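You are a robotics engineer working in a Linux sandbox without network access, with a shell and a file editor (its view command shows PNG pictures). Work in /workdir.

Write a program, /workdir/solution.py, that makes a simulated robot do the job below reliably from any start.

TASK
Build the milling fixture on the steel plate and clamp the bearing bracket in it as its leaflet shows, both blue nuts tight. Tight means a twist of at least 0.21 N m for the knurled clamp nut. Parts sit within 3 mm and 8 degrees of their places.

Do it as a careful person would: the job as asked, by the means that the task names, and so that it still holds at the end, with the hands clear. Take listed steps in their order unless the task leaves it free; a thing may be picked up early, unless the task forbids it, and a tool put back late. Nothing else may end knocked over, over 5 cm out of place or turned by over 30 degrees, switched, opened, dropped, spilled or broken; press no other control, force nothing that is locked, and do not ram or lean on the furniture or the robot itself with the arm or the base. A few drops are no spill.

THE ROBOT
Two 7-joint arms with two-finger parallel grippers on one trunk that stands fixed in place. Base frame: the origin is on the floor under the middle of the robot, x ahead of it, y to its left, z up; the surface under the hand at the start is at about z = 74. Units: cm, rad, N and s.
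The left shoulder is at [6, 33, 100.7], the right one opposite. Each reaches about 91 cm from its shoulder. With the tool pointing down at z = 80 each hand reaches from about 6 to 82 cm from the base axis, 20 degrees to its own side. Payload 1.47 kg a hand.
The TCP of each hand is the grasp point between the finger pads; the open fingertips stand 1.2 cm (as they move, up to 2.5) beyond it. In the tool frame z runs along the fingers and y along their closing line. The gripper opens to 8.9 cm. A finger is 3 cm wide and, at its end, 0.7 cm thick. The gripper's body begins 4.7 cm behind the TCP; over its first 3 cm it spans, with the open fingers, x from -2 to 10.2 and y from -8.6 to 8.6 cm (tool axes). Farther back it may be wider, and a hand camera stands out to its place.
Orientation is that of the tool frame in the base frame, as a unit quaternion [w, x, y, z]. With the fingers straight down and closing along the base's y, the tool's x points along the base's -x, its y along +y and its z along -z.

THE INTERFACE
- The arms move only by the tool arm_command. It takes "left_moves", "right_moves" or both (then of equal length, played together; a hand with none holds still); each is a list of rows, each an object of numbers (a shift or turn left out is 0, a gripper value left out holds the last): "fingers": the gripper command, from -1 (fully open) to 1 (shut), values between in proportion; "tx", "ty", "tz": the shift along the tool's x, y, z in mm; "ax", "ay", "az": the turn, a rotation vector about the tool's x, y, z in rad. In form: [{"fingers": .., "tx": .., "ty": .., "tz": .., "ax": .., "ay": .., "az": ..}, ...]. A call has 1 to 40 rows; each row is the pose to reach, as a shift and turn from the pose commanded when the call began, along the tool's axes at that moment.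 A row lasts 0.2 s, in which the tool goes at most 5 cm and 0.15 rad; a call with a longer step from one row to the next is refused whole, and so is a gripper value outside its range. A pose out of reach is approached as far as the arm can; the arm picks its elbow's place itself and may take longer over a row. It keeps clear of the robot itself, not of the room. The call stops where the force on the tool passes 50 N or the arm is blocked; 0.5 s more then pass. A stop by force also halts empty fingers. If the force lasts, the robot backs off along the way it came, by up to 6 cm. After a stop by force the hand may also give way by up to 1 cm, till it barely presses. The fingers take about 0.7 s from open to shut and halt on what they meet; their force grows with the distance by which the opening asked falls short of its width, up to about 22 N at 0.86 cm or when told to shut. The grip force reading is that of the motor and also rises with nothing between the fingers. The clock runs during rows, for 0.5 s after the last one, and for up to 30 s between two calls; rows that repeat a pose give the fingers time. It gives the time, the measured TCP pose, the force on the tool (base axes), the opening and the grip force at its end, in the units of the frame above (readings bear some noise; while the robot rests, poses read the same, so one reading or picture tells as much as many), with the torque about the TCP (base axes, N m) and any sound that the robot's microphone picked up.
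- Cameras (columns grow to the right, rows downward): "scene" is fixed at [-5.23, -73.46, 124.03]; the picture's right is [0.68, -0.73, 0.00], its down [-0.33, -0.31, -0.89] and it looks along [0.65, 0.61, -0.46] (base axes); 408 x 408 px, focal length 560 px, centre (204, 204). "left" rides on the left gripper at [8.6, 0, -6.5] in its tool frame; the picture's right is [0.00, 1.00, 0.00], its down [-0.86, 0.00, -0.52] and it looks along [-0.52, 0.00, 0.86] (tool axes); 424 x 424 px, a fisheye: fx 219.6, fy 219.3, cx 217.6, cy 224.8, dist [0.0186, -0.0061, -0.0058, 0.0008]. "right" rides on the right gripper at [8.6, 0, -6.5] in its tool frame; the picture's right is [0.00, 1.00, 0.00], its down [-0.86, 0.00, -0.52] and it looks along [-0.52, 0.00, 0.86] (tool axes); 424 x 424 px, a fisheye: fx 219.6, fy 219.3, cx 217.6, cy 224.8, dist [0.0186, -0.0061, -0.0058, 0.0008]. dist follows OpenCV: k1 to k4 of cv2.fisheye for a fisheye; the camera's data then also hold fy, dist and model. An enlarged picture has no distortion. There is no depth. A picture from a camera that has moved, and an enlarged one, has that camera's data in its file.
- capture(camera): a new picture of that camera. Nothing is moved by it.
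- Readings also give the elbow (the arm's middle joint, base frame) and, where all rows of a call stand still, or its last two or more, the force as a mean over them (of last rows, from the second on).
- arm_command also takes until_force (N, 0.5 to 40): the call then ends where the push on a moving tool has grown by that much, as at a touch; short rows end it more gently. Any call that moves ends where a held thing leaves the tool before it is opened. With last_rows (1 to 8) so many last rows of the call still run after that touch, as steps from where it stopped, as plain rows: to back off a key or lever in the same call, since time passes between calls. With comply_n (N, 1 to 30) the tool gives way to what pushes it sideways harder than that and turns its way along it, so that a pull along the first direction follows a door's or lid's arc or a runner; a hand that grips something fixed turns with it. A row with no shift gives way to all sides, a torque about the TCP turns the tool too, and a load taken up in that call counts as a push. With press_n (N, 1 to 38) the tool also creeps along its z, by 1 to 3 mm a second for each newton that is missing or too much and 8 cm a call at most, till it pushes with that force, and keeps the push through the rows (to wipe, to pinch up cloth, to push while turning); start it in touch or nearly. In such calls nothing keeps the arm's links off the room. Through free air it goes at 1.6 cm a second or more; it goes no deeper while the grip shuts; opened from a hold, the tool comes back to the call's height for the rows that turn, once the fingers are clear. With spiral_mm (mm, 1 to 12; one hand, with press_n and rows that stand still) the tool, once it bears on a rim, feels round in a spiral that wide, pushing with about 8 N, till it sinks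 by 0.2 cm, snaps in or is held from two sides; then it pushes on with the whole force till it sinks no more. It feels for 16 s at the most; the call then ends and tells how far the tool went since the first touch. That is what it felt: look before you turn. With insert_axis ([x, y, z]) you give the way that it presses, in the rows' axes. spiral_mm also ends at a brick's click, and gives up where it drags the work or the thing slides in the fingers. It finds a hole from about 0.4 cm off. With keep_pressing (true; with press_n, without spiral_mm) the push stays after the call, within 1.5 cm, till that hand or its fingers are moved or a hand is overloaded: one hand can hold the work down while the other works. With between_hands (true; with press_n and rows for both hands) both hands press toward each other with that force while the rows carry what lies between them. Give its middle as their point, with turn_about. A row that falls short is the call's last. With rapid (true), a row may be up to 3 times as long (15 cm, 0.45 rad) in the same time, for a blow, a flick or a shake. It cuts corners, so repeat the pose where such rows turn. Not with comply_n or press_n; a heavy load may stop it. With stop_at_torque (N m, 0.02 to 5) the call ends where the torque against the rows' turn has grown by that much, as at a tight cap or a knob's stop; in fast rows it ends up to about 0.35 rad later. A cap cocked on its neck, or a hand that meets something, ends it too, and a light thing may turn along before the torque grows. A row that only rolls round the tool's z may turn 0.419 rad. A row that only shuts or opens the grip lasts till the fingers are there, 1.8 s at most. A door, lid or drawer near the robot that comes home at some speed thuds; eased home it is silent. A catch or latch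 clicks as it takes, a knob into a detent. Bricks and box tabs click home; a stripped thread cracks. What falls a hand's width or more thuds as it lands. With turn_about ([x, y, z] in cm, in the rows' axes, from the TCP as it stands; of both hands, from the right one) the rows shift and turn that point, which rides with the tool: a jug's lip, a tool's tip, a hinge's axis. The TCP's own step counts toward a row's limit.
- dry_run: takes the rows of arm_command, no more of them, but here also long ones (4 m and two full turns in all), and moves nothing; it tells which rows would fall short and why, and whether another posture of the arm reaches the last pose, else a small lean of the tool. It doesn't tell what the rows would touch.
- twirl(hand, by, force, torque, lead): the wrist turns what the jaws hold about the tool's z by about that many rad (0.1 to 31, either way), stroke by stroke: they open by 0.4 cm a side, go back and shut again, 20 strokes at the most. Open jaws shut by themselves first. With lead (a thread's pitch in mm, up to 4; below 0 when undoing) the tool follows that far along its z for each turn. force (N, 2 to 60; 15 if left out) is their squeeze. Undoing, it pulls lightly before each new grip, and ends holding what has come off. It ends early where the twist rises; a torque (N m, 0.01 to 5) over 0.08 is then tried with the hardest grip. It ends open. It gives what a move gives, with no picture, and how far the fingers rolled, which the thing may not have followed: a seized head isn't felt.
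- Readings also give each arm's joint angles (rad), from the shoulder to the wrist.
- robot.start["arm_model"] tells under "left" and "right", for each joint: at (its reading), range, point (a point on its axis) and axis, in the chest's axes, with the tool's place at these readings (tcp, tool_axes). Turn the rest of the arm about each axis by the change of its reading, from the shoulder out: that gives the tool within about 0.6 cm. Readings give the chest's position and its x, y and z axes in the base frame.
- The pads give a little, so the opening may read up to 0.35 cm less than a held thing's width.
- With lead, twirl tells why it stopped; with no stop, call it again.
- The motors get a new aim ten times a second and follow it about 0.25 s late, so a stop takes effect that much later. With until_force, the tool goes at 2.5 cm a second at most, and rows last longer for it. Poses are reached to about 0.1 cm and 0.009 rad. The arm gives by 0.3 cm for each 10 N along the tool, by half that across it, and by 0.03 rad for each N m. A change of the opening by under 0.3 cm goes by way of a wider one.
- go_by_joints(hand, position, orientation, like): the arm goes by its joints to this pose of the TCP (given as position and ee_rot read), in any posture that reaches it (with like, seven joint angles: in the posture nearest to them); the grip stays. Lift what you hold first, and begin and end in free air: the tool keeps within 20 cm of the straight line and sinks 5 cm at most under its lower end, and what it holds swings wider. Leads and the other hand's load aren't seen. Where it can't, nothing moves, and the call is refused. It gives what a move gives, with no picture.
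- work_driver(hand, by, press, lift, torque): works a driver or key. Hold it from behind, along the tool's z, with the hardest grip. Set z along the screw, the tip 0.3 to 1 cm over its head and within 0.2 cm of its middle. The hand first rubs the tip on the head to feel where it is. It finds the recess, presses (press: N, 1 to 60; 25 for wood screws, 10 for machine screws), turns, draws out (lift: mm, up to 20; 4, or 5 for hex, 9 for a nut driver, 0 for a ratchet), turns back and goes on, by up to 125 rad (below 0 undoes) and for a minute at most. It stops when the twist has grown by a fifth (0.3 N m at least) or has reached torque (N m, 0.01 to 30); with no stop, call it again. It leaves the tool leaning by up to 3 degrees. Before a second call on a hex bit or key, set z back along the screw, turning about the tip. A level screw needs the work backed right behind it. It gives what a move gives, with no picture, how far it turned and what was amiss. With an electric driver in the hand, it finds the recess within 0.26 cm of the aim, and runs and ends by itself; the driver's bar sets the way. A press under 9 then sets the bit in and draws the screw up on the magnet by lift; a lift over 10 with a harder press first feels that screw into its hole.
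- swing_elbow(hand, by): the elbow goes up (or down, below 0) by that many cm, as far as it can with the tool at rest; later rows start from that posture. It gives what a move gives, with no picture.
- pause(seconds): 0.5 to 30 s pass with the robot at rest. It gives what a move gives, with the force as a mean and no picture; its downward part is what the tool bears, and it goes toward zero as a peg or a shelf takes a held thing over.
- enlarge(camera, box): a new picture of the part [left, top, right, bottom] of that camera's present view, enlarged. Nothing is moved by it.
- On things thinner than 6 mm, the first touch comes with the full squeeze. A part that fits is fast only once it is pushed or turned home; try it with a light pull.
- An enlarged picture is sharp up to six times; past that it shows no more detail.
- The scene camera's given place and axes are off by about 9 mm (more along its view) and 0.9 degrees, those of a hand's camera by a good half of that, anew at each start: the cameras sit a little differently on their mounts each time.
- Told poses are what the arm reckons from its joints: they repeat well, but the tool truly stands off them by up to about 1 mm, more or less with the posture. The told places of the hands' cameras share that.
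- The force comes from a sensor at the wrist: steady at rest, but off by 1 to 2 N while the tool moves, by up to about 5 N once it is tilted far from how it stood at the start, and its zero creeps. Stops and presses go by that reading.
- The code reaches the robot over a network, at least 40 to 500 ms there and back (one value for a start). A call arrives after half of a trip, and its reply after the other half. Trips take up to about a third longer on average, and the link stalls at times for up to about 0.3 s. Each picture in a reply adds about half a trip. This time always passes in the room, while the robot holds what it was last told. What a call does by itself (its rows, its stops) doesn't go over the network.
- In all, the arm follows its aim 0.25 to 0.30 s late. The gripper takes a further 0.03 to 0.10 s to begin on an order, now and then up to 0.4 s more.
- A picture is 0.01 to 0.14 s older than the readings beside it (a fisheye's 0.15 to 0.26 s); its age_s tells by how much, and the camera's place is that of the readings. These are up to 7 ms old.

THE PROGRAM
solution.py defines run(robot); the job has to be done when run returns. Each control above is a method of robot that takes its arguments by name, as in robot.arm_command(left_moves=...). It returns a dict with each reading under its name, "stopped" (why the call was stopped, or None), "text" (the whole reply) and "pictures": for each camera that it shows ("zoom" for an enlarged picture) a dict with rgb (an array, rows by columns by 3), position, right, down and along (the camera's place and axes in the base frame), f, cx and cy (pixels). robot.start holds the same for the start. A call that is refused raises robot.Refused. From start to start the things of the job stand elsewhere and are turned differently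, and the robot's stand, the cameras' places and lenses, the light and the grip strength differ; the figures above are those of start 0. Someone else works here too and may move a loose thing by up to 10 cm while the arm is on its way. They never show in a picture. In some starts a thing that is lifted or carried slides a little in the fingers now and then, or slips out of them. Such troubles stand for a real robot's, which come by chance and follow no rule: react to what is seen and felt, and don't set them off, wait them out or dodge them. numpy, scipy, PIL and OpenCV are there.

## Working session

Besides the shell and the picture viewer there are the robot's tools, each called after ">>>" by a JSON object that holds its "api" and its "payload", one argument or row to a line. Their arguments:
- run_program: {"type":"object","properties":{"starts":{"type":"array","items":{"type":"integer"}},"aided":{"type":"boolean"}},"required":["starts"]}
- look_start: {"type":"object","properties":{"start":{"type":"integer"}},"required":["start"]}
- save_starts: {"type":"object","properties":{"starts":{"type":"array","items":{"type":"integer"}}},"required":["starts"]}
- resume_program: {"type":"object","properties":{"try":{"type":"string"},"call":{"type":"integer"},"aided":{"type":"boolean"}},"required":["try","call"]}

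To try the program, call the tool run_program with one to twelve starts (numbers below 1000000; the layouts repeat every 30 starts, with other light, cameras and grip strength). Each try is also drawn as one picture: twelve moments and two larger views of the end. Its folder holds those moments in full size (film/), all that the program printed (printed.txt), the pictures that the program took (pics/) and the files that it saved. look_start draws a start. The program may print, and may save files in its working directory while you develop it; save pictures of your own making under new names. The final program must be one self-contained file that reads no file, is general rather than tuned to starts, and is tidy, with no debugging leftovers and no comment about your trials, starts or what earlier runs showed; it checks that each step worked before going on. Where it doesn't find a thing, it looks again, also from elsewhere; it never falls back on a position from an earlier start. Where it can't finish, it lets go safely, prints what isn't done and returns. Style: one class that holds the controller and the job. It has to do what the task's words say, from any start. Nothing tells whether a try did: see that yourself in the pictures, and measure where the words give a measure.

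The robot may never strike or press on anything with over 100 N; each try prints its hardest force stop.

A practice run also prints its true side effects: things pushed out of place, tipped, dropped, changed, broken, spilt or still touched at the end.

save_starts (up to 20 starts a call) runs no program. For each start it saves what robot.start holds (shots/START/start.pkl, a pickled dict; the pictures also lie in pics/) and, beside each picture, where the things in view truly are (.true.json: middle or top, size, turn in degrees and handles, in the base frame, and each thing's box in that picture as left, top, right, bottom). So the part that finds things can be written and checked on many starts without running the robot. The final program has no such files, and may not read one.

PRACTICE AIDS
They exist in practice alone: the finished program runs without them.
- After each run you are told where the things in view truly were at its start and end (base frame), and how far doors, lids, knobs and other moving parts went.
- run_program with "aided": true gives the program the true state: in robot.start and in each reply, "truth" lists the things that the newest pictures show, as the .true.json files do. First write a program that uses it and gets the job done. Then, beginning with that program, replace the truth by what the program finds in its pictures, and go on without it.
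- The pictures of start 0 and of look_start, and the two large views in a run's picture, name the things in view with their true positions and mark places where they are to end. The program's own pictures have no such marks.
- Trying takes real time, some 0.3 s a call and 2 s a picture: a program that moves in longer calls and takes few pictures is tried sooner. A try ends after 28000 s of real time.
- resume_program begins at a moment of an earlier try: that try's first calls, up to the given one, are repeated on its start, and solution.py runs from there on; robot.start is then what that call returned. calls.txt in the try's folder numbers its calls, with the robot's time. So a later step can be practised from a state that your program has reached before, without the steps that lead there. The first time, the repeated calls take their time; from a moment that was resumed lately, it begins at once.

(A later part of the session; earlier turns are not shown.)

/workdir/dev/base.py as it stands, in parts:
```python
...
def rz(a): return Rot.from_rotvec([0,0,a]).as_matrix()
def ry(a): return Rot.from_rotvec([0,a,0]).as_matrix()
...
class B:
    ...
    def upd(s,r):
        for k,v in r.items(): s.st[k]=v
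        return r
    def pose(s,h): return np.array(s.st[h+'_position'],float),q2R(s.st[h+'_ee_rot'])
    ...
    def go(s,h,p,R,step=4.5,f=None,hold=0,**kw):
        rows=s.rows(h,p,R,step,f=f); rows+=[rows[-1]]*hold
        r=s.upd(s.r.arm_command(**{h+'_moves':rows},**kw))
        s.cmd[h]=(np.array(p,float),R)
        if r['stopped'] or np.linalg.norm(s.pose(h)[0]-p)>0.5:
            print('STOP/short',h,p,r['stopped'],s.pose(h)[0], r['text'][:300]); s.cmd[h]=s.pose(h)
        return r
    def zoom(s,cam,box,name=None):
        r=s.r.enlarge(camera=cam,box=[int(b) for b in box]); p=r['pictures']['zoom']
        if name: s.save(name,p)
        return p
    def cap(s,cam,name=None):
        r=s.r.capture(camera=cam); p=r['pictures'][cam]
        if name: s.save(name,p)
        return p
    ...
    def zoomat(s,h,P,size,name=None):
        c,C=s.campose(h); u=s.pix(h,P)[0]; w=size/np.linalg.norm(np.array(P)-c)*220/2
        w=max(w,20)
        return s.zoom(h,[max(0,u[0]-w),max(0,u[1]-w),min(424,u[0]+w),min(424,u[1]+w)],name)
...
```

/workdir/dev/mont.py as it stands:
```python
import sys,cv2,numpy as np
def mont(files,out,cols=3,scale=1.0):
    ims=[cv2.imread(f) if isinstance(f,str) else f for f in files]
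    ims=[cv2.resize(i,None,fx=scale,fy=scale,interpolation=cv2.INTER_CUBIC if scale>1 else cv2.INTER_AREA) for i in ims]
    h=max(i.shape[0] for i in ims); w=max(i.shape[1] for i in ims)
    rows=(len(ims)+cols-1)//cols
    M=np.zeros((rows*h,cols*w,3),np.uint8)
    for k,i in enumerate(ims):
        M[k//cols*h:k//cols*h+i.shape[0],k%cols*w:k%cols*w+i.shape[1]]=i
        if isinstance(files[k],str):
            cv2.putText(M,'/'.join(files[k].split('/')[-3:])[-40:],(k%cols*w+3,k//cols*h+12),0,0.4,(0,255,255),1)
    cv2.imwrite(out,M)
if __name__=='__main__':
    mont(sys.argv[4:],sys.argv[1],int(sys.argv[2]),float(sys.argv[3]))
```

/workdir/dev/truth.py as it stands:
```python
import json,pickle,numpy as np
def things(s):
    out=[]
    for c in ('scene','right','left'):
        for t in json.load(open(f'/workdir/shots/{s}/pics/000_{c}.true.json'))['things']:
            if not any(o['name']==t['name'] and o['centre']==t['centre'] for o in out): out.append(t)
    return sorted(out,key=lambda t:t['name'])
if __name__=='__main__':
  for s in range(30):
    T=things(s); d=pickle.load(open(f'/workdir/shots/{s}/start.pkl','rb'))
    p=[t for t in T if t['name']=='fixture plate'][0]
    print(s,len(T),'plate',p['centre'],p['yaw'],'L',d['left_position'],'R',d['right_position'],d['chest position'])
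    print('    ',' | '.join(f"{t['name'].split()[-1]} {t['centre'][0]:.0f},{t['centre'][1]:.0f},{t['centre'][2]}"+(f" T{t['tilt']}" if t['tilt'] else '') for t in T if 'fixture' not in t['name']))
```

>>> {"api": "run_program", "payload": {
  "starts": [8],
  "aided": true
}}

```text
start 8: the program ran to its end; ended at 22 s after 55 calls; force stops 0; side effects: none; picture: runs/005_start8/film.png
truly, at the start (base frame, cm): rest pad middle [52.6, 24.7, 76.1], turned -77.0 degrees; rest pad middle [45.7, 15.2, 75.3], turned 128.0 degrees; rest pad middle [79.2, 27.5, 75.3], turned -95.0 degrees; locating pin middle [75.0, 38.0, 76.1], turned 1.0 degrees; locating pin middle [75.0, 32.4, 76.9], turned -45.0 degrees; heel post middle [67.5, 41.0, 76.2], turned -40.0 degrees; heel post middle [74.9, 24.5, 77.0], turned -23.0 degrees; bearing bracket middle [54.4, 6.5, 76.5], turned -77.0 degrees; clamping strap middle [68.0, -31.1, 75.4], turned -37.0 degrees; thick washer middle [60.0, -16.0, 75.9], turned -90.0 degrees; clamping strap middle [48.0, -20.0, 75.4], turned 0.0 degrees; thick washer middle [60.0, -21.5, 75.9], turned -90.0 degrees; knurled clamp nut middle [46.1, 5.3, 75.3], turned -96.0 degrees; knurled clamp nut middle [48.2, -7.9, 75.7], turned -143.0 degrees; fixture plate middle [67.0, 2.0, 78.3], turned -90.0 degrees; fixture kit board middle [62.0, 2.0, 75.2], turned -90.0 degrees
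truly, at the end (base frame, cm): rest pad middle [52.6, 24.7, 76.1], turned -77.0 degrees; rest pad middle [45.7, 15.2, 75.3], turned 128.0 degrees; rest pad middle [79.2, 27.5, 75.3], turned -95.0 degrees; locating pin middle [75.0, 38.0, 76.1], turned 1.0 degrees; locating pin middle [75.0, 32.4, 76.9], turned -45.0 degrees; heel post middle [67.5, 41.0, 76.2], turned -40.0 degrees; heel post middle [74.9, 24.5, 77.0], turned -23.0 degrees; bearing bracket middle [54.4, 6.5, 76.5], turned -77.0 degrees; clamping strap middle [68.0, -31.1, 75.4], turned -37.0 degrees; thick washer middle [60.0, -16.0, 75.9], turned -90.0 degrees; clamping strap middle [48.0, -20.0, 75.4], turned 0.0 degrees; thick washer middle [60.0, -21.5, 75.9], turned -90.0 degrees; knurled clamp nut middle [46.1, 5.3, 75.3], turned -96.0 degrees; knurled clamp nut middle [48.2, -7.9, 75.7], turned -143.0 degrees; sliding jaw middle [71.0, 52.8, 75.1], turned 92.0 degrees; clamping knob middle [79.7, 50.8, 75.8], turned -90.0 degrees
 'centre': [75.0, 38.0, 76.1], 'size': [1.5, 1.5, 4.3], 'yaw': 1.0, 'tilt': 0, 'foot_top_z': [74.0, 78.3]}, {'name': 'locating pin', 'centre': [75.0, 32.4, 76.9], 'size': [1.5, 1.5, 4.3], 'yaw': -45.0, 'tilt': 0, 'foot_top_z': [74.8, 79.1]}, {'name': 'heel post', 'centre': [67.5, 41.0, 76.2], 'size': [2.0, 2.0, 4.3], 'yaw': -40.0, 'tilt': 0, 'foot_top_z': [74.0, 78.3]}, {'name': 'heel post', 'centre': [74.9, 24.5, 77.0], 'size': [2.0, 2.0, 4.3], 'yaw': -23.0, 'tilt': 0, 'foot_top_z': [74.8, 79.1]}, {'name': 'bearing bracket', 'centre': [54.4, 6.5, 76.5], 'size': [10.4, 5.6, 3.4], 'yaw': -77.0, 'tilt': 0, 'foot_top_z': [74.8, 78.2]}, {'name': 'clamping strap', 'centre': [68.0, -31.1, 75.4], 'size': [7.9, 2.4, 1.2], 'yaw': -37.0, 'tilt': 0, 'foot_top_z': [74.8, 76.0]},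 {'name': 'thick washer', 'centre': [60.0, -16.0, 75.9], 'size': [2.1, 2.1, 0.6], 'yaw': -90.0, 'tilt': 0, 'foot_top_z': [75.6, 76.2]}, {'name': 'clamping strap', 'centre': [48.0, -20.0, 75.4], 'size': [7.9, 2.4, 1.2], 'yaw': 0.0, 'tilt': 0, 'foot_top_z': [74.8, 76.0]}, {'name': 'thick washer', 'centre': [60.0, -21.5, 75.9], 'size': [2.1, 2.1, 0.6], 'yaw': -90.0, 'tilt': 0, 'foot_top_z': [75.6, 76.2]}, {'name': 'knurled clamp nut', 'centre': [46.1, 5.3, 75.3], 'size': [2.8, 2.8, 1.8], 'yaw': -96.0, 'tilt': 60, 'foot_top_z': [73.6, 76.9]}, {'name': 'knurled clamp nut', 'centre': [48.2, -7.9, 75.7], 'size': [2.8, 2.8, 1.8], 'yaw': -143.0, 'tilt': 0, 'foot_top_z': [74.8, 76.6]}, {'name': 'fixture plate', 'centre': [67.0, 2.0, 78.3], 'size': [25.6, 13.6, 7.1], 'yaw': -90.0, 'tilt': 0, 'foot_top_z': [74.8, 81.9]}, {'name': 'fixture kit board', 'centre': [62.0, 2.0, 75.2], 'size': [67.6, 29.6, 2.4], 'yaw': -90.0, 'tilt': 0, 'foot_top_z': [74.0, 76.4]}]
STOP/short right [71.03441071  2.         90.00332404] None [64.24 -5.87 95.86] clock: 9.1
left_position: [42.2, 32.73, 102.56]
left_ee_rot: [0.001, 0.0, 1.0, 0.0]
left_force: [-0.1, -0.2, 0.5]
left_ft_torque: [0.03, -0.01, 0.0]
left_gripper_width: 8.9
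left_grasp_force: 0.1
left_joint angles: [1.199, -0.742, -0.89, 2.227, -0.559, 1.456, -2.611]
left_elbow: [3.53, 50.59, 124.49]
STOP/short right [58.43441071  6.5        88.00332404] None [63.9  -5.49 95.68] clock: 11.6
left_position: [42.19, 32.75, 102.56]
left_ee_rot: [0.001, 0.0, 1.0, 0.0]
left_force: [-0.3, -0.2, 0.0]
left_ft_torque: [0.03, -0.05, 0.0]
left_gripper_width: 8.9
left_grasp_force: 0.1
left_joint angles: [1.199, -0.742, -0.89, 2.227, -0.559, 1.456, -2.611]
left_elbow: [3.51, 50.7, 124.5]
```

```bash
cd /workdir; cat > dev/mosaic.py <<'E'
import pickle,cv2,numpy as np,sys
def mosaic(ps,f,x0,x1,y0,y1):
    W=int((x1-x0)*f);H=int((y1-y0)*f); M=np.zeros((H,W,3),np.uint8)
    for p in ps:
        s=f/p['f']; A=np.array([[s,0,-p['cx']*s-x0*f],[0,s,-p['cy']*s-y0*f]])
        im=cv2.warpAffine(p['rgb'],A,(W,H),flags=cv2.INTER_CUBIC); m=cv2.warpAffine(np.ones(p['rgb'].shape[:2],np.uint8),A,(W,H),flags=0)
        m=cv2.erode(m,np.ones((5,5)))
        M[m>0]=im[m>0]
    return M[:,:,::-1]
E
python3 - <<'E'
import sys; sys.path.insert(0,'/workdir/dev')
from mosaic import *
ps=[pickle.load(open(f'/workdir/runs/005_start8/z{i}.pkl','rb')) for i in range(20)]
M=mosaic(ps,1100,-0.85,0.8,-0.55,0.55)
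cv2.imwrite('/workdir/dev/leaf.png',M[::-1,::-1])
E
R=runs/005_start8; python3 dev/mont.py dev/m.png 4 1 $R/{bracket,bracket2,nutedge,nut2,strap,strap2,washer,washer2,stud,pin,pin2,post,post2,pad2,lfull,pfull}.png; grep -A22 STOP $R/printed.txt | head -30
```

```text
STOP/short right [71.03441071  2.         90.00332404] None [64.24 -5.87 95.86] clock: 9.1
left_position: [42.2, 32.73, 102.56]
left_ee_rot: [0.001, 0.0, 1.0, 0.0]
left_force: [-0.1, -0.2, 0.5]
left_ft_torque: [0.03, -0.01, 0.0]
left_gripper_width: 8.9
left_grasp_force: 0.1
left_joint angles: [1.199, -0.742, -0.89, 2.227, -0.559, 1.456, -2.611]
left_elbow: [3.53, 50.59, 124.49]
STOP/short right [58.43441071  6.5        88.00332404] None [63.9  -5.49 95.68] clock: 11.6
left_position: [42.19, 32.75, 102.56]
left_ee_rot: [0.001, 0.0, 1.0, 0.0]
left_force: [-0.3, -0.2, 0.0]
left_ft_torque: [0.03, -0.05, 0.0]
left_gripper_width: 8.9
left_grasp_force: 0.1
left_joint angles: [1.199, -0.742, -0.89, 2.227, -0.559, 1.456, -2.611]
left_elbow: [3.51, 50.7, 124.5]
```

View /workdir/dev/leaf.png

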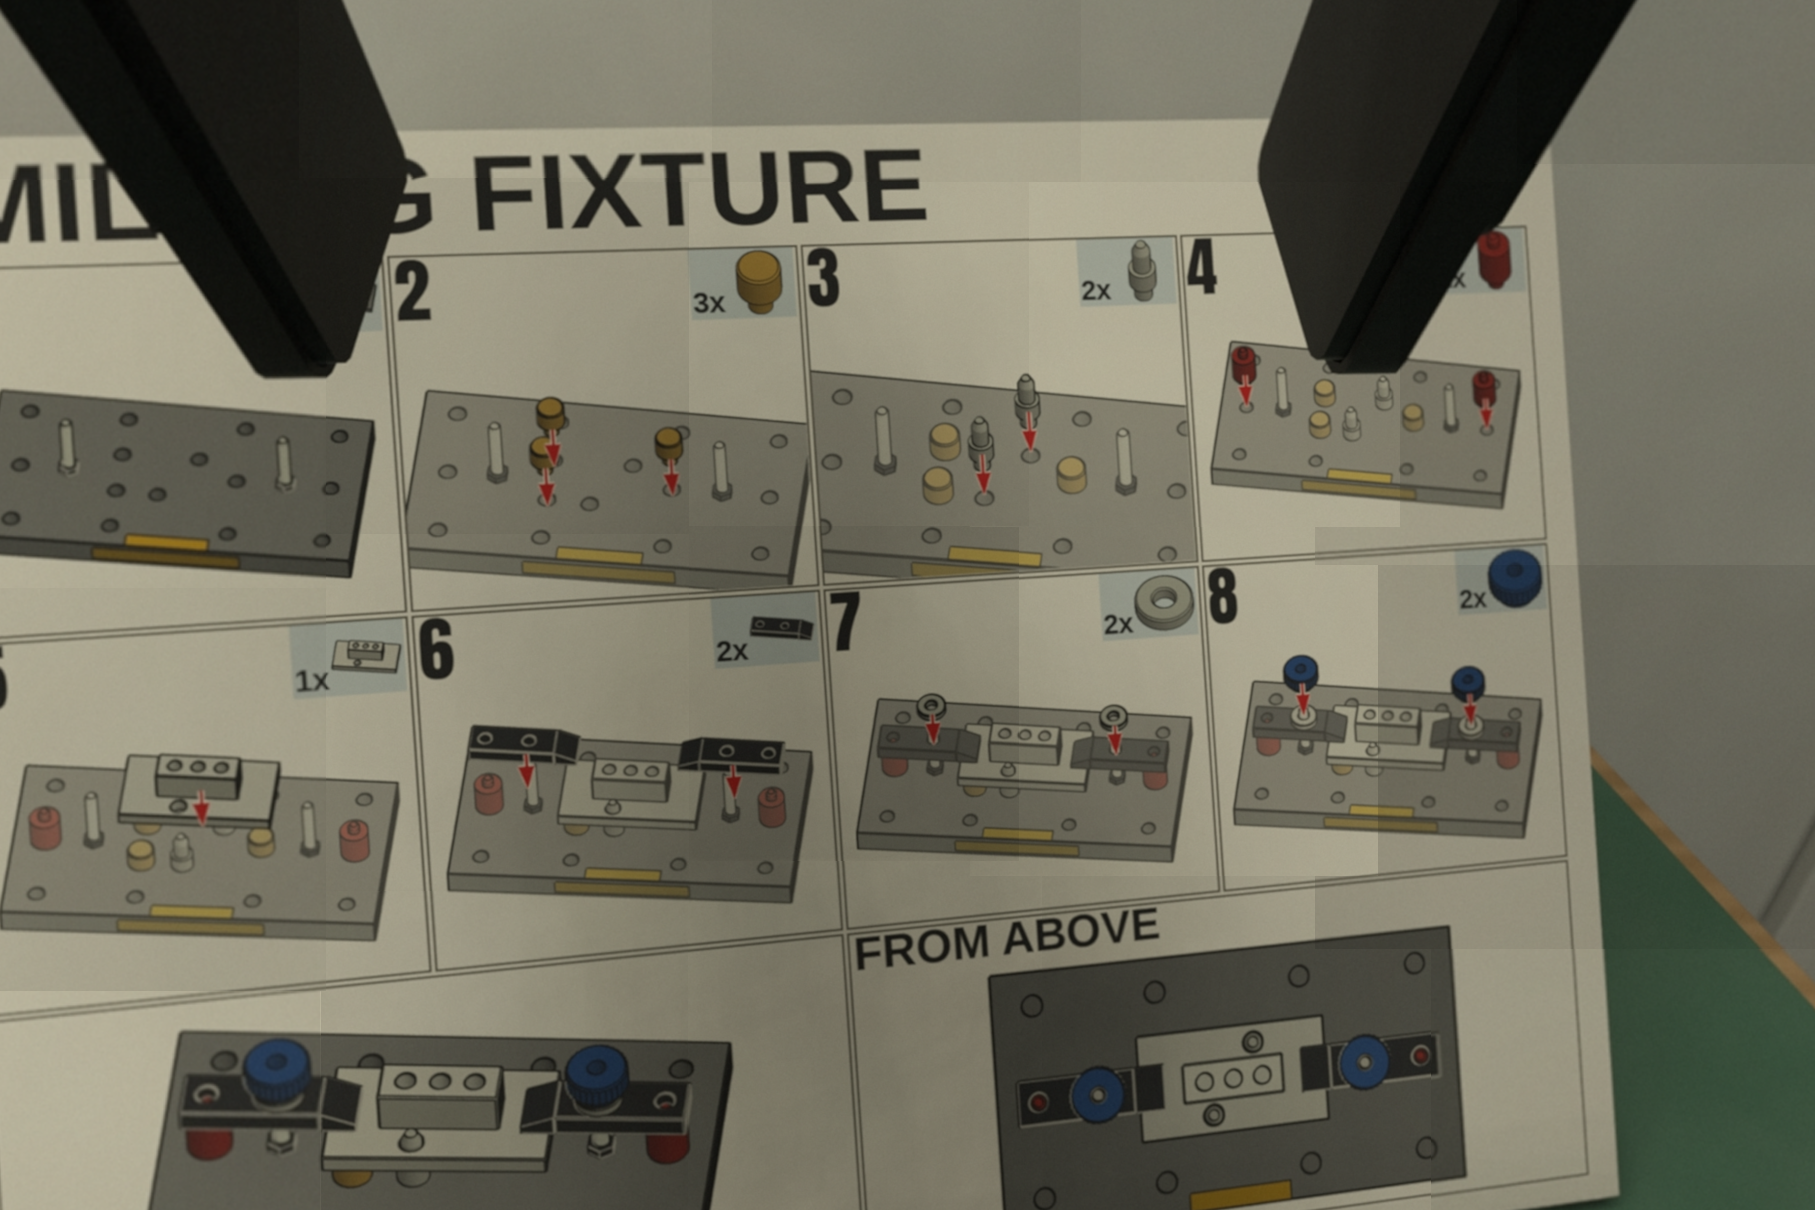

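View /workdir/dev/m.png

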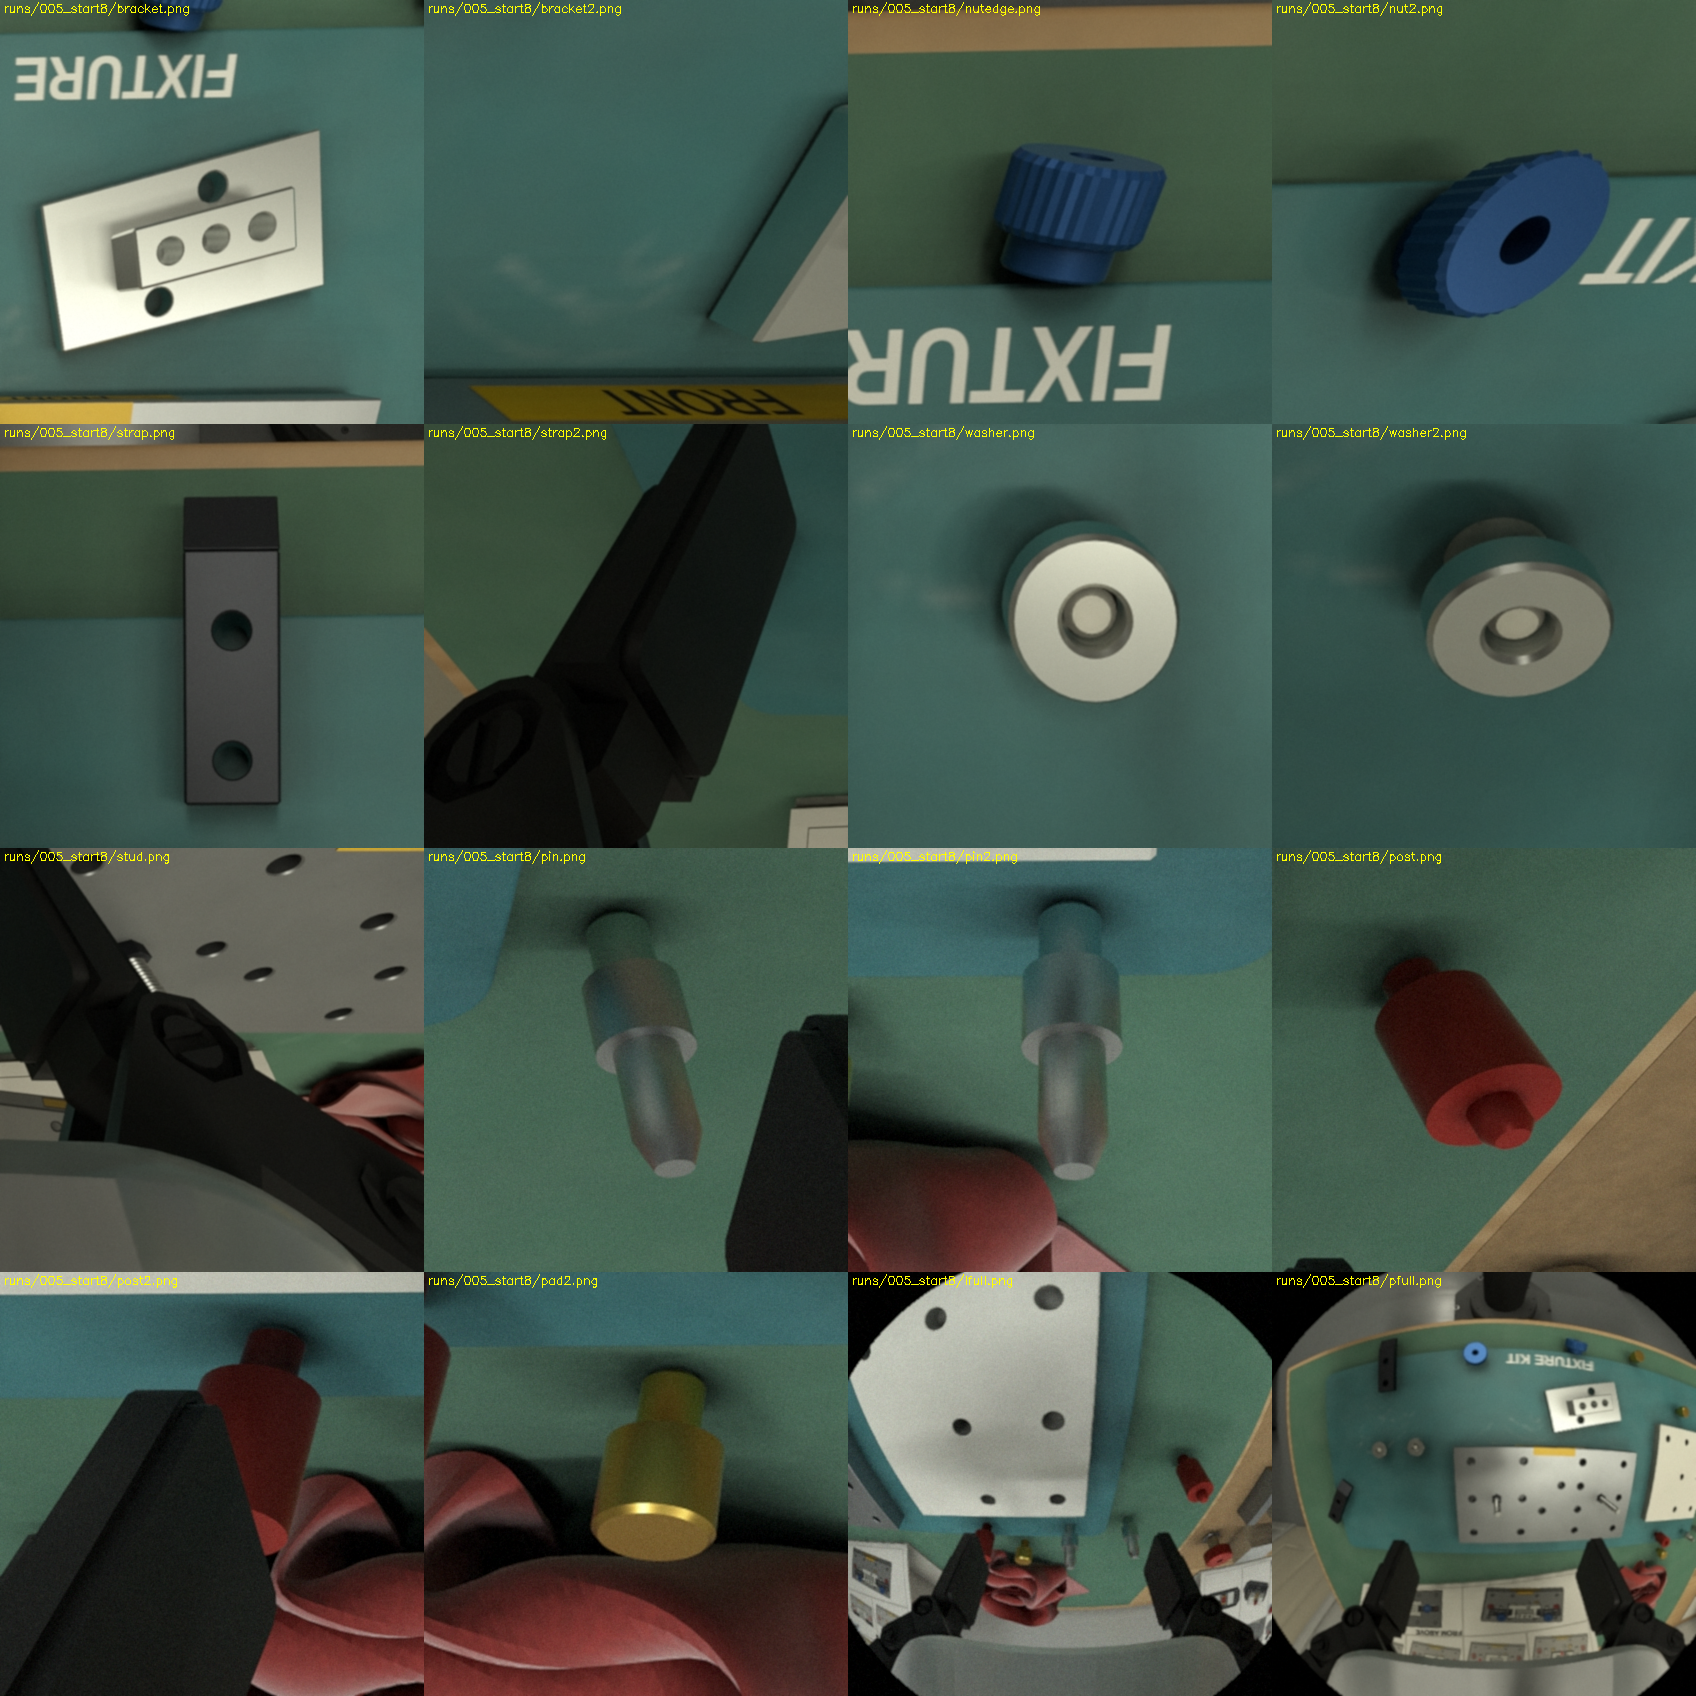

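```bash
cd /workdir
cat >> dev/base.py <<'E'
AWAY=np.diag([1.,-1,-1])
def tool(psi,th): return rz(psi)@ry(-th)@AWAY
def turn_away(b,h,p):
    j7=b.st[h+'_joint angles'][6]; sg=1 if j7<0 else -1
    print(h,'j7',j7,b.st.get(h+" joints allow a turn about the tool's z of"))
    if h=='left': sg=-sg
    p0,R0=b.cmd[h]; d=R0.T@(np.array(p)-p0)*10; n=22
    return [dict(tx=float(d[0]*i/n),ty=float(d[1]*i/n),tz=float(d[2]*i/n),az=float(sg*np.pi*i/n)) for i in range(1,n+1)]
E
cat dev/base.py > solution.py; cat >> solution.py <<'E'
def run(robot):
    b=B(robot); t0=time.time(); print('T0',t0)
    pl,pr=[40,22,105],[40,-12,105]
    r=b.upd(robot.arm_command(left_moves=turn_away(b,'left',pl),right_moves=turn_away(b,'right',pr)))
    print(r['text'])
    b.cmd={'left':(np.array(pl,float),AWAY),'right':(np.array(pr,float),AWAY)}
    if robot.start['left_position'][0]!=42.19: time.sleep(20); print('T1',time.time()); return
    for f in (-1,-0.5,0,0.25,0.5,0.75,0.9,1):
        r=b.upd(robot.arm_command(right_moves=[{'fingers':f}]))
        print(f,r['right_gripper_width'],r['right_grasp_force'],r['clock'])
        if f in(-1,0,0.5,1): b.cap('right','f%g'%f); b.zoom('right',[140,230,300,390],'fz%g'%f)
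    r=b.upd(robot.arm_command(right_moves=[{'fingers':0.5}]))
    # small moves
    for d in ([0.02,0,0],[0.02,0,0],[0.02,0,0],[-0.02,0,0],[-0.02,0,0],[0,0.05,0],[0,-0.05,0],[0,0,0.05],[0,0,-0.05],[3,0,0],[0,0,0],[-3,0,0],[0,0,-3],[0,0,3]):
        p=b.cmd['right'][0]+d; r=b.go('right',p,AWAY); print(d,np.round(b.pose('right')[0]-p,3),r['right_force'],r['clock'])
    # look at right hand from left camera
    b.go('left',[42,14,100],tool(np.pi/2,0))
    b.go('left',[40,14,100],tool(np.pi/2,-0.9))
    b.cap('left','h0')
    b.zoomat('left',[42,-12,110],24,'h1'); b.zoomat('left',[40,-12,104],10,'h2'); b.zoomat('left',[38,-12,124],26,'h2b')
    print('right',b.pose('right'))
    b.go('right',[40,-12,105],tool(-np.pi/2,0))
    b.zoomat('left',[40,-12,110],24,'h3'); b.zoomat('left',[40,-12,104],10,'h4')
    b.upd(robot.arm_command(right_moves=[{'fingers':-1}]))
    b.zoomat('left',[40,-12,110],24,'h5')
    print(b.st['text'])
    print('T1',time.time())
E
```

```text
(no output)
```

>>> {"api": "run_program", "payload": {
  "starts": [8,5,11,17]
}}

```text
start 8: the program ran to its end; ended at 38 s after 43 calls; force stops 0; side effects: none; picture: runs/006_start8/film.png
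truly, at the start (base frame, cm): rest pad middle [52.6, 24.7, 76.1], turned -77.0 degrees; rest pad middle [45.7, 15.2, 75.3], turned 128.0 degrees; rest pad middle [79.2, 27.5, 75.3], turned -95.0 degrees; locating pin middle [75.0, 38.0, 76.1], turned 1.0 degrees; locating pin middle [75.0, 32.4, 76.9], turned -45.0 degrees; heel post middle [67.5, 41.0, 76.2], turned -40.0 degrees; heel post middle [74.9, 24.5, 77.0], turned -23.0 degrees; bearing bracket middle [54.4, 6.5, 76.5], turned -77.0 degrees; clamping strap middle [68.0, -31.1, 75.4], turned -37.0 degrees; thick washer middle [60.0, -16.0, 75.9], turned -90.0 degrees; clamping strap middle [48.0, -20.0, 75.4], turned 0.0 degrees; thick washer middle [60.0, -21.5, 75.9], turned -90.0 degrees; knurled clamp nut middle [46.1, 5.3, 75.3], turned -96.0 degrees; knurled clamp nut middle [48.2, -7.9, 75.7], turned -143.0 degrees; fixture plate middle [67.0, 2.0, 78.3], turned -90.0 degrees; fixture kit board middle [62.0, 2.0, 75.2], turned -90.0 degrees
truly, at the end (base frame, cm): rest pad middle [52.6, 24.7, 76.1], turned -77.0 degrees; rest pad middle [45.7, 15.2, 75.3], turned 128.0 degrees; rest pad middle [79.2, 27.5, 75.3], turned -95.0 degrees; locating pin middle [75.0, 38.0, 76.1], turned 1.0 degrees; locating pin middle [75.0, 32.4, 76.9], turned -45.0 degrees; heel post middle [67.5, 41.0, 76.2], turned -40.0 degrees; heel post middle [74.9, 24.5, 77.0], turned -23.0 degrees; bearing bracket middle [54.4, 6.5, 76.5], turned -77.0 degrees; clamping strap middle [68.0, -31.1, 75.4], turned -37.0 degrees; thick washer middle [60.0, -16.0, 75.9], turned -90.0 degrees; clamping strap middle [48.0, -20.0, 75.4], turned 0.0 degrees; thick washer middle [60.0, -21.5, 75.9], turned -90.0 degrees; knurled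 clamp nut middle [46.1, 5.3, 75.3], turned -96.0 degrees; knurled clamp nut middle [48.2, -7.9, 75.7], turned -143.0 degrees; fixture kit board middle [62.0, 2.0, 75.2], turned -90.0 degrees; fixture plate middle [67.0, 2.0, 78.3], turned -90.0 degrees

left_elbow: [0.4, 38.29, 129.4]
right_position: [40.02, -11.98, 105.05]
right_ee_rot: [0.001, 1.0, -0.001, 0.002]
right_force: [0.0, -0.1, 0.3]
right_ft_torque: [0.02, 0.0, 0.0]
right_gripper_width: 8.9
right_grasp_force: 0.1
right_joint angles: [0.654, -0.271, -0.087, 2.08, -0.026, 1.33, 0.579]
right_elbow: [4.09, -35.09, 130.3]
left joints allow a turn about the tool's z of: [4.712, -2.793]
right joints allow a turn about the tool's z of: [2.618, -4.538]
chest position: [-0.01, -0.01, 100.7]
chest axes: [[1.0, 0.0, 0.0], [0.0, 1.0, 0.0001], [0.0, -0.0001, 1.0]]
-1 8.9 0.0 5.9
-0.5 6.69 0.1 7.2
0 4.42 0.2 8.2
0.25 3.26 0.1 9.6
0.5 2.21 0.1 10.6
0.75 1.09 0.0 12.0
0.9 0.38 0.0 13.0
1 0.0 22.6 14.1
[0.02, 0, 0] [0.01 0.03 0.02] [0.3, -0.1, 0.1] 16.3
[0.02, 0, 0] [-0.01  0.03  0.02] [0.4, 0.0, 0.0] 17.1
[0.02, 0, 0] [-0.03  0.03  0.02] [0.4, 0.1, 0.0] 17.9
[-0.02, 0, 0] [-0.01  0.03  0.02] [0.4, 0.0, 0.1] 18.8
[-0.02, 0, 0] [0.01 0.03 0.02] [0.5, 0.0, 0.0] 19.6
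[0, 0.05, 0] [ 0.01 -0.02  0.02] [0.5, 0.2, 0.1] 20.5
[0, -0.05, 0] [0.01 0.03 0.02] [0.4, 0.1, 0.1] 21.3
[0, 0, 0.05] [ 0.01  0.03 -0.03] [0.3, 0.1, 0.2] 22.2
[0, 0, -0.05] [0.01 0.03 0.02] [0.3, 0.2, 0.2] 23.0
[3, 0, 0] [ 0.04 -0.02  0.05] [0.2, 0.2, 0.2] 23.9
[0, 0, 0] [ 0.   -0.03  0.02] [0.1, 0.1, 0.2] 24.7
[-3, 0, 0] [ 0.   -0.04  0.02] [-0.1, 0.4, 0.3] 25.6
[0, 0, -3] [-0.02  0.04  0.04] [0.3, 0.2, 0.5] 26.4
[0, 0, 3] [-0.06 -0.04 -0.02] [0.3, 0.3, 0.1] 27.3
right (array([ 39.99, -12.03, 104.96]), array([[ 0.999996  ,  0.00199799,  0.00200199],
       [ 0.00200199, -0.999996  , -0.00199799],
       [ 0.00199799,  0.00200199, -0.999996  ]]))
clock: 37.9
left_position: [40.0, 14.01, 99.95]
left_ee_rot: [0.308, 0.637, 0.636, -0.307]
left_force: [-0.3, -0.5, -0.2]
left_mean force: [-0.34, -0.41, -0.11]
left_ft_torque: [0.02, -0.04, 0.06]
left_gripper_width: 8.9
left_grasp_force: 0.2
left_joint angles: [0.541, -0.419, -0.422, 2.536, 0.871, 1.042, 1.227]
left_elbow: [0.6, 38.7, 129.38]
right_position: [40.02, -11.95, 104.98]
right_ee_rot: [0.0, 0.707, -0.707, 0.001]
right_force: [0.4, 0.5, 0.2]
right_mean force: [0.43, 0.29, 0.16]
right_ft_torque: [-0.07, 0.07, 0.0]
right_gripper_width: 8.9
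right_grasp_force: 0.1
right_joint angles: [0.428, -0.269, 0.112, 2.08, 0.03, 1.33, 2.098]
right_elbow: [3.21, -33.6, 130.29]
right joints allow a turn about the tool's z of: [1.047, -6.109]
chest position: [-0.01, -0.0, 100.7]
chest axes: [[1.0, 0.0, 0.0], [0.0, 1.0, 0.0], [0.0, 0.0, 1.0]]
T1 1798052765.3743293

start 5: the program ran to its end; ended at 5 s after 1 calls; force stops 0; side effects: none; picture: runs/006_start5/film.png
truly, at the start (base frame, cm): rest pad middle [70.7, 36.8, 75.3], turned 55.0 degrees; rest pad middle [54.1, 39.4, 75.3], turned 132.0 degrees; rest pad middle [73.7, 40.3, 75.3], turned -19.0 degrees; locating pin middle [46.2, 20.6, 76.1], turned -31.0 degrees; locating pin middle [51.9, 15.7, 76.9], turned 7.0 degrees; heel post middle [67.3, 17.5, 77.0], turned -121.0 degrees; heel post middle [53.5, 21.1, 77.0], turned -86.0 degrees; bearing bracket middle [48.6, -2.2, 76.5], turned 163.0 degrees; clamping strap middle [64.7, -33.6, 75.1], turned -48.0 degrees; thick washer middle [60.0, -16.0, 75.9], turned -90.0 degrees; clamping strap middle [74.5, -23.7, 75.4], turned -157.0 degrees; thick washer middle [60.0, -21.5, 75.9], turned -90.0 degrees; knurled clamp nut middle [43.7, 6.0, 74.9], turned -20.0 degrees; knurled clamp nut middle [45.1, -19.0, 74.9], turned 94.0 degrees; fixture kit board middle [62.0, 2.0, 75.2], turned -90.0 degrees; fixture plate middle [67.0, 2.0, 78.3], turned -90.0 degrees
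truly, at the end (base frame, cm): rest pad middle [70.7, 36.8, 75.3], turned 55.0 degrees; rest pad middle [54.1, 39.4, 75.3], turned 132.0 degrees; rest pad middle [73.7, 40.3, 75.3], turned -19.0 degrees; locating pin middle [46.2, 20.6, 76.1], turned -31.0 degrees; locating pin middle [51.9, 15.7, 76.9], turned 7.0 degrees; heel post middle [67.3, 17.5, 77.0], turned -121.0 degrees; heel post middle [53.5, 21.1, 77.0], turned -86.0 degrees; bearing bracket middle [48.6, -2.2, 76.5], turned 163.0 degrees; clamping strap middle [64.7, -33.6, 75.1], turned -48.0 degrees; thick washer middle [60.0, -16.0, 75.9], turned -90.0 degrees; clamping strap middle [74.5, -23.7, 75.4], turned -157.0 degrees; thick washer middle [60.0, -21.5, 75.9], turned -90.0 degrees; knurled clamp nut middle [43.7, 6.0, 74.9], turned -20.0 degrees; knurled clamp nut middle [45.1, -19.0, 74.9], turned 94.0 degrees; fixture kit board middle [62.0, 2.0, 75.2], turned -90.0 degrees; fixture plate middle [67.0, 2.0, 78.3], turned -90.0 degrees
T0 1798052709.1196904
left j7 2.262 None
right j7 -2.445 None
clock: 5.1
left_position: [39.98, 21.95, 105.04]
left_ee_rot: [0.0, 1.0, -0.001, 0.001]
left_force: [0.0, 0.4, -0.2]
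left_ft_torque: [-0.07, -0.01, 0.0]
left_gripper_width: 8.88
left_grasp_force: 0.1
left_joint angles: [0.358, -0.417, -0.035, 2.206, -0.016, 1.349, 0.326]
left_elbow: [-0.49, 35.59, 129.6]
right_position: [39.98, -11.93, 105.02]
right_ee_rot: [-0.001, 1.0, -0.001, 0.001]
right_force: [0.0, 0.0, 0.0]
right_ft_torque: [-0.01, -0.02, 0.01]
right_gripper_width: 8.88
right_grasp_force: 0.0
right_joint angles: [0.267, -0.281, 0.25, 2.082, 0.072, 1.332, 0.492]
right_elbow: [2.6, -32.59, 130.29]
left joints allow a turn about the tool's z of: [4.712, -4.014]
right joints allow a turn about the tool's z of: [2.618, -3.665]
chest position: [0.02, 0.0, 100.69]
chest axes: [[1.0, -0.0001, -0.0001], [0.0001, 1.0, 0.0], [0.0001, 0.0, 1.0]]
T1 1798052734.189275

start 11: the program ran to its end; ended at 5 s after 1 calls; force stops 0; side effects: none; picture: runs/006_start11/film.png
truly, at the start (base frame, cm): rest pad middle [52.1, 17.6, 76.1], turned -65.0 degrees; rest pad middle [72.5, 11.4, 76.1], turned 112.0 degrees; rest pad middle [52.0, 24.9, 76.1], turned -170.0 degrees; locating pin middle [66.3, 25.7, 76.9], turned 95.0 degrees; locating pin middle [76.6, 8.1, 76.9], turned -133.0 degrees; heel post middle [52.4, 5.6, 77.0], turned 14.0 degrees; heel post middle [49.9, 0.4, 77.0], turned -54.0 degrees; bearing bracket middle [48.7, -10.7, 76.5], turned -114.0 degrees; clamping strap middle [65.8, -28.4, 75.4], turned 121.0 degrees; thick washer middle [60.0, -26.0, 75.9], turned -90.0 degrees; clamping strap middle [70.9, -39.5, 75.4], turned -74.0 degrees; thick washer middle [60.0, -31.5, 75.9], turned -90.0 degrees; knurled clamp nut middle [62.4, -35.9, 75.7], turned -131.0 degrees; knurled clamp nut middle [52.1, -37.0, 75.7], turned 178.0 degrees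; fixture kit board middle [62.0, -8.0, 75.2], turned -90.0 degrees; fixture plate middle [67.0, -8.0, 78.3], turned -90.0 degrees
truly, at the end (base frame, cm): rest pad middle [52.1, 17.6, 76.1], turned -65.0 degrees; rest pad middle [72.5, 11.4, 76.1], turned 112.0 degrees; rest pad middle [52.0, 24.9, 76.1], turned -170.0 degrees; locating pin middle [66.3, 25.7, 76.9], turned 95.0 degrees; locating pin middle [76.6, 8.1, 76.9], turned -133.0 degrees; heel post middle [52.4, 5.6, 77.0], turned 14.0 degrees; heel post middle [49.9, 0.4, 77.0], turned -54.0 degrees; bearing bracket middle [48.7, -10.7, 76.5], turned -114.0 degrees; clamping strap middle [65.8, -28.4, 75.4], turned 121.0 degrees; thick washer middle [60.0, -26.0, 75.9], turned -90.0 degrees; clamping strap middle [70.9, -39.5, 75.4], turned -74.0 degrees; thick washer middle [60.0, -31.5, 75.9], turned -90.0 degrees; knurled clamp nut middle [62.4, -35.9, 75.7], turned -131.0 degrees; knurled clamp nut middle [52.1, -37.0, 75.7], turned 178.0 degrees; fixture kit board middle [62.0, -8.0, 75.2], turned -90.0 degrees; fixture plate middle [67.0, -8.0, 78.3], turned -90.0 degrees
T0 1798052709.4580247
left j7 -2.628 None
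right j7 2.327 None
clock: 5.1
left_position: [40.04, 21.98, 104.95]
left_ee_rot: [0.0, 1.0, 0.003, -0.002]
left_force: [0.2, 0.1, -0.6]
left_ft_torque: [-0.01, 0.01, 0.0]
left_gripper_width: 8.89
left_grasp_force: 0.1
left_joint angles: [0.059, -0.421, 0.208, 2.203, 0.087, 1.354, 0.236]
left_elbow: [-1.38, 32.39, 129.51]
right_position: [40.07, -11.96, 105.0]
right_ee_rot: [0.001, 1.0, 0.0, 0.002]
right_force: [0.2, 0.3, 0.2]
right_ft_torque: [-0.04, 0.02, -0.01]
right_gripper_width: 8.89
right_grasp_force: 0.0
right_joint angles: [0.192, -0.284, 0.316, 2.08, 0.087, 1.332, 0.475]
right_elbow: [2.3, -32.11, 130.21]
left joints allow a turn about the tool's z of: [3.491, -4.014]
right joints allow a turn about the tool's z of: [3.491, -3.665]
chest position: [0.02, -0.0, 100.71]
chest axes: [[1.0, 0.0001, -0.0001], [-0.0001, 1.0, 0.0], [0.0001, 0.0, 1.0]]
T1 1798052734.373399

start 17: the program ran to its end; ended at 5 s after 1 calls; force stops 0; side effects: none; picture: runs/006_start17/film.png
truly, at the start (base frame, cm): rest pad middle [74.1, 7.7, 75.3], turned 159.0 degrees; rest pad middle [71.1, 13.3, 76.1], turned -7.0 degrees; rest pad middle [64.7, 32.0, 75.3], turned 106.0 degrees; locating pin middle [51.8, 34.6, 76.1], turned 83.0 degrees; locating pin middle [39.1, -1.6, 76.1], turned -78.0 degrees; heel post middle [58.8, 29.6, 77.0], turned 155.0 degrees; heel post middle [49.8, 32.1, 75.1], turned -156.0 degrees; bearing bracket middle [43.1, 6.6, 76.5], turned 102.0 degrees; clamping strap middle [43.8, -26.3, 75.4], turned -157.0 degrees; thick washer middle [55.0, -21.0, 75.9], turned -90.0 degrees; clamping strap middle [44.7, -36.4, 75.4], turned -100.0 degrees; thick washer middle [55.0, -26.5, 75.9], turned -90.0 degrees; knurled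 clamp nut middle [44.8, -17.6, 75.7], turned -4.0 degrees; knurled clamp nut middle [49.8, -10.1, 75.7], turned 28.0 degrees; fixture plate middle [62.0, -3.0, 78.3], turned -90.0 degrees; fixture kit board middle [57.0, -3.0, 75.2], turned -90.0 degrees
truly, at the end (base frame, cm): rest pad middle [74.1, 7.7, 75.3], turned 159.0 degrees; rest pad middle [71.1, 13.3, 76.1], turned -7.0 degrees; rest pad middle [64.7, 32.0, 75.3], turned 106.0 degrees; locating pin middle [51.8, 34.6, 76.1], turned 83.0 degrees; locating pin middle [39.1, -1.6, 76.1], turned -78.0 degrees; heel post middle [58.8, 29.6, 77.0], turned 155.0 degrees; heel post middle [49.8, 32.1, 75.1], turned -156.0 degrees; bearing bracket middle [43.1, 6.6, 76.5], turned 102.0 degrees; clamping strap middle [43.8, -26.3, 75.4], turned -157.0 degrees; thick washer middle [55.0, -21.0, 75.9], turned -90.0 degrees; clamping strap middle [44.7, -36.4, 75.4], turned -100.0 degrees; thick washer middle [55.0, -26.5, 75.9], turned -90.0 degrees; knurled clamp nut middle [44.8, -17.6, 75.7], turned -4.0 degrees; knurled clamp nut middle [49.8, -10.1, 75.7], turned 28.0 degrees; fixture kit board middle [57.0, -3.0, 75.2], turned -90.0 degrees; fixture plate middle [62.0, -3.0, 78.3], turned -90.0 degrees
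T0 1798052708.4263935
left j7 -2.669 None
right j7 -2.512 None
clock: 5.2
left_position: [39.99, 22.02, 104.96]
left_ee_rot: [-0.002, 1.0, 0.004, -0.001]
left_force: [-0.1, 0.2, -0.1]
left_ft_torque: [-0.04, -0.02, 0.0]
left_gripper_width: 8.9
left_grasp_force: 0.0
left_joint angles: [0.719, -0.44, -0.328, 2.203, -0.143, 1.363, 0.457]
left_elbow: [1.11, 39.51, 129.3]
right_position: [40.0, -11.99, 105.01]
right_ee_rot: [0.0, 1.0, -0.001, 0.003]
right_force: [0.6, -0.1, -0.2]
right_ft_torque: [0.0, 0.09, 0.02]
right_gripper_width: 8.9
right_grasp_force: 0.2
right_joint angles: [-1.873, 0.344, 2.534, 2.082, -0.202, 1.346, 0.737]
right_elbow: [7.1, -39.41, 129.69]
left joints allow a turn about the tool's z of: [4.712, -2.793]
right joints allow a turn about the tool's z of: [2.443, -4.538]
chest position: [0.03, -0.02, 100.71]
chest axes: [[1.0, 0.0, -0.0001], [0.0, 1.0, 0.0001], [0.0001, -0.0001, 1.0]]
T1 1798052733.2169223
```

```bash
cd /workdir; grep -H "^T[01]" runs/00[6-9]*/printed.txt; cat runs/006_start8/printed.txt; grep -H "j7\|joint angles\|_position\|ee_rot" runs/00[7-9]*/printed.txt
```

```text
runs/006_start11/printed.txt:T0 1798052709.4580247
runs/006_start11/printed.txt:T1 1798052734.373399
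runs/006_start17/printed.txt:T0 1798052708.4263935
runs/006_start17/printed.txt:T1 1798052733.2169223
runs/006_start5/printed.txt:T0 1798052709.1196904
runs/006_start5/printed.txt:T1 1798052734.189275
runs/006_start8/printed.txt:T0 1798052707.0171082
runs/006_start8/printed.txt:T1 1798052765.3743293
T0 1798052707.0171082
left j7 -2.611 None
right j7 -2.606 None
clock: 5.0
left_position: [39.97, 22.0, 104.92]
left_ee_rot: [0.002, 1.0, 0.003, 0.002]
left_force: [-0.2, -0.1, 0.3]
left_ft_torque: [0.01, -0.02, 0.0]
left_gripper_width: 8.9
left_grasp_force: 0.0
left_joint angles: [0.6, -0.433, -0.234, 2.213, -0.098, 1.349, 0.412]
left_elbow: [0.4, 38.29, 129.4]
right_position: [40.02, -11.98, 105.05]
right_ee_rot: [0.001, 1.0, -0.001, 0.002]
right_force: [0.0, -0.1, 0.3]
right_ft_torque: [0.02, 0.0, 0.0]
right_gripper_width: 8.9
right_grasp_force: 0.1
right_joint angles: [0.654, -0.271, -0.087, 2.08, -0.026, 1.33, 0.579]
right_elbow: [4.09, -35.09, 130.3]
left joints allow a turn about the tool's z of: [4.712, -2.793]
right joints allow a turn about the tool's z of: [2.618, -4.538]
chest position: [-0.01, -0.01, 100.7]
chest axes: [[1.0, 0.0, 0.0], [0.0, 1.0, 0.0001], [0.0, -0.0001, 1.0]]
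-1 8.9 0.0 5.9
-0.5 6.69 0.1 7.2
0 4.42 0.2 8.2
0.25 3.26 0.1 9.6
0.5 2.21 0.1 10.6
0.75 1.09 0.0 12.0
0.9 0.38 0.0 13.0
1 0.0 22.6 14.1
[0.02, 0, 0] [0.01 0.03 0.02] [0.3, -0.1, 0.1] 16.3
[0.02, 0, 0] [-0.01  0.03  0.02] [0.4, 0.0, 0.0] 17.1
[0.02, 0, 0] [-0.03  0.03  0.02] [0.4, 0.1, 0.0] 17.9
[-0.02, 0, 0] [-0.01  0.03  0.02] [0.4, 0.0, 0.1] 18.8
[-0.02, 0, 0] [0.01 0.03 0.02] [0.5, 0.0, 0.0] 19.6
[0, 0.05, 0] [ 0.01 -0.02  0.02] [0.5, 0.2, 0.1] 20.5
[0, -0.05, 0] [0.01 0.03 0.02] [0.4, 0.1, 0.1] 21.3
[0, 0, 0.05] [ 0.01  0.03 -0.03] [0.3, 0.1, 0.2] 22.2
[0, 0, -0.05] [0.01 0.03 0.02] [0.3, 0.2, 0.2] 23.0
[3, 0, 0] [ 0.04 -0.02  0.05] [0.2, 0.2, 0.2] 23.9
[0, 0, 0] [ 0.   -0.03  0.02] [0.1, 0.1, 0.2] 24.7
[-3, 0, 0] [ 0.   -0.04  0.02] [-0.1, 0.4, 0.3] 25.6
[0, 0, -3] [-0.02  0.04  0.04] [0.3, 0.2, 0.5] 26.4
[0, 0, 3] [-0.06 -0.04 -0.02] [0.3, 0.3, 0.1] 27.3
right (array([ 39.99, -12.03, 104.96]), array([[ 0.999996  ,  0.00199799,  0.00200199],
       [ 0.00200199, -0.999996  , -0.00199799],
       [ 0.00199799,  0.00200199, -0.999996  ]]))
clock: 37.9
left_position: [40.0, 14.01, 99.95]
left_ee_rot: [0.308, 0.637, 0.636, -0.307]
left_force: [-0.3, -0.5, -0.2]
left_mean force: [-0.34, -0.41, -0.11]
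left_ft_torque: [0.02, -0.04, 0.06]
left_gripper_width: 8.9
left_grasp_force: 0.2
left_joint angles: [0.541, -0.419, -0.422, 2.536, 0.871, 1.042, 1.227]
left_elbow: [0.6, 38.7, 129.38]
right_position: [40.02, -11.95, 104.98]
right_ee_rot: [0.0, 0.707, -0.707, 0.001]
right_force: [0.4, 0.5, 0.2]
right_mean force: [0.43, 0.29, 0.16]
right_ft_torque: [-0.07, 0.07, 0.0]
right_gripper_width: 8.9
right_grasp_force: 0.1
right_joint angles: [0.428, -0.269, 0.112, 2.08, 0.03, 1.33, 2.098]
right_elbow: [3.21, -33.6, 130.29]
right joints allow a turn about the tool's z of: [1.047, -6.109]
chest position: [-0.01, -0.0, 100.7]
chest axes: [[1.0, 0.0, 0.0], [0.0, 1.0, 0.0], [0.0, 0.0, 1.0]]
T1 1798052765.3743293grep: runs/00[7-9]*/printed.txt: No such file or directory
```

```bash
cd /workdir; R=runs/006_start8; python3 dev/mont.py dev/m.png 4 1 $R/{h1,h2,h2b,h3,h4,h5,f0.5,fz0.5,f-1,f0,fz0,fz1}.png
```

```text
(no output)
```

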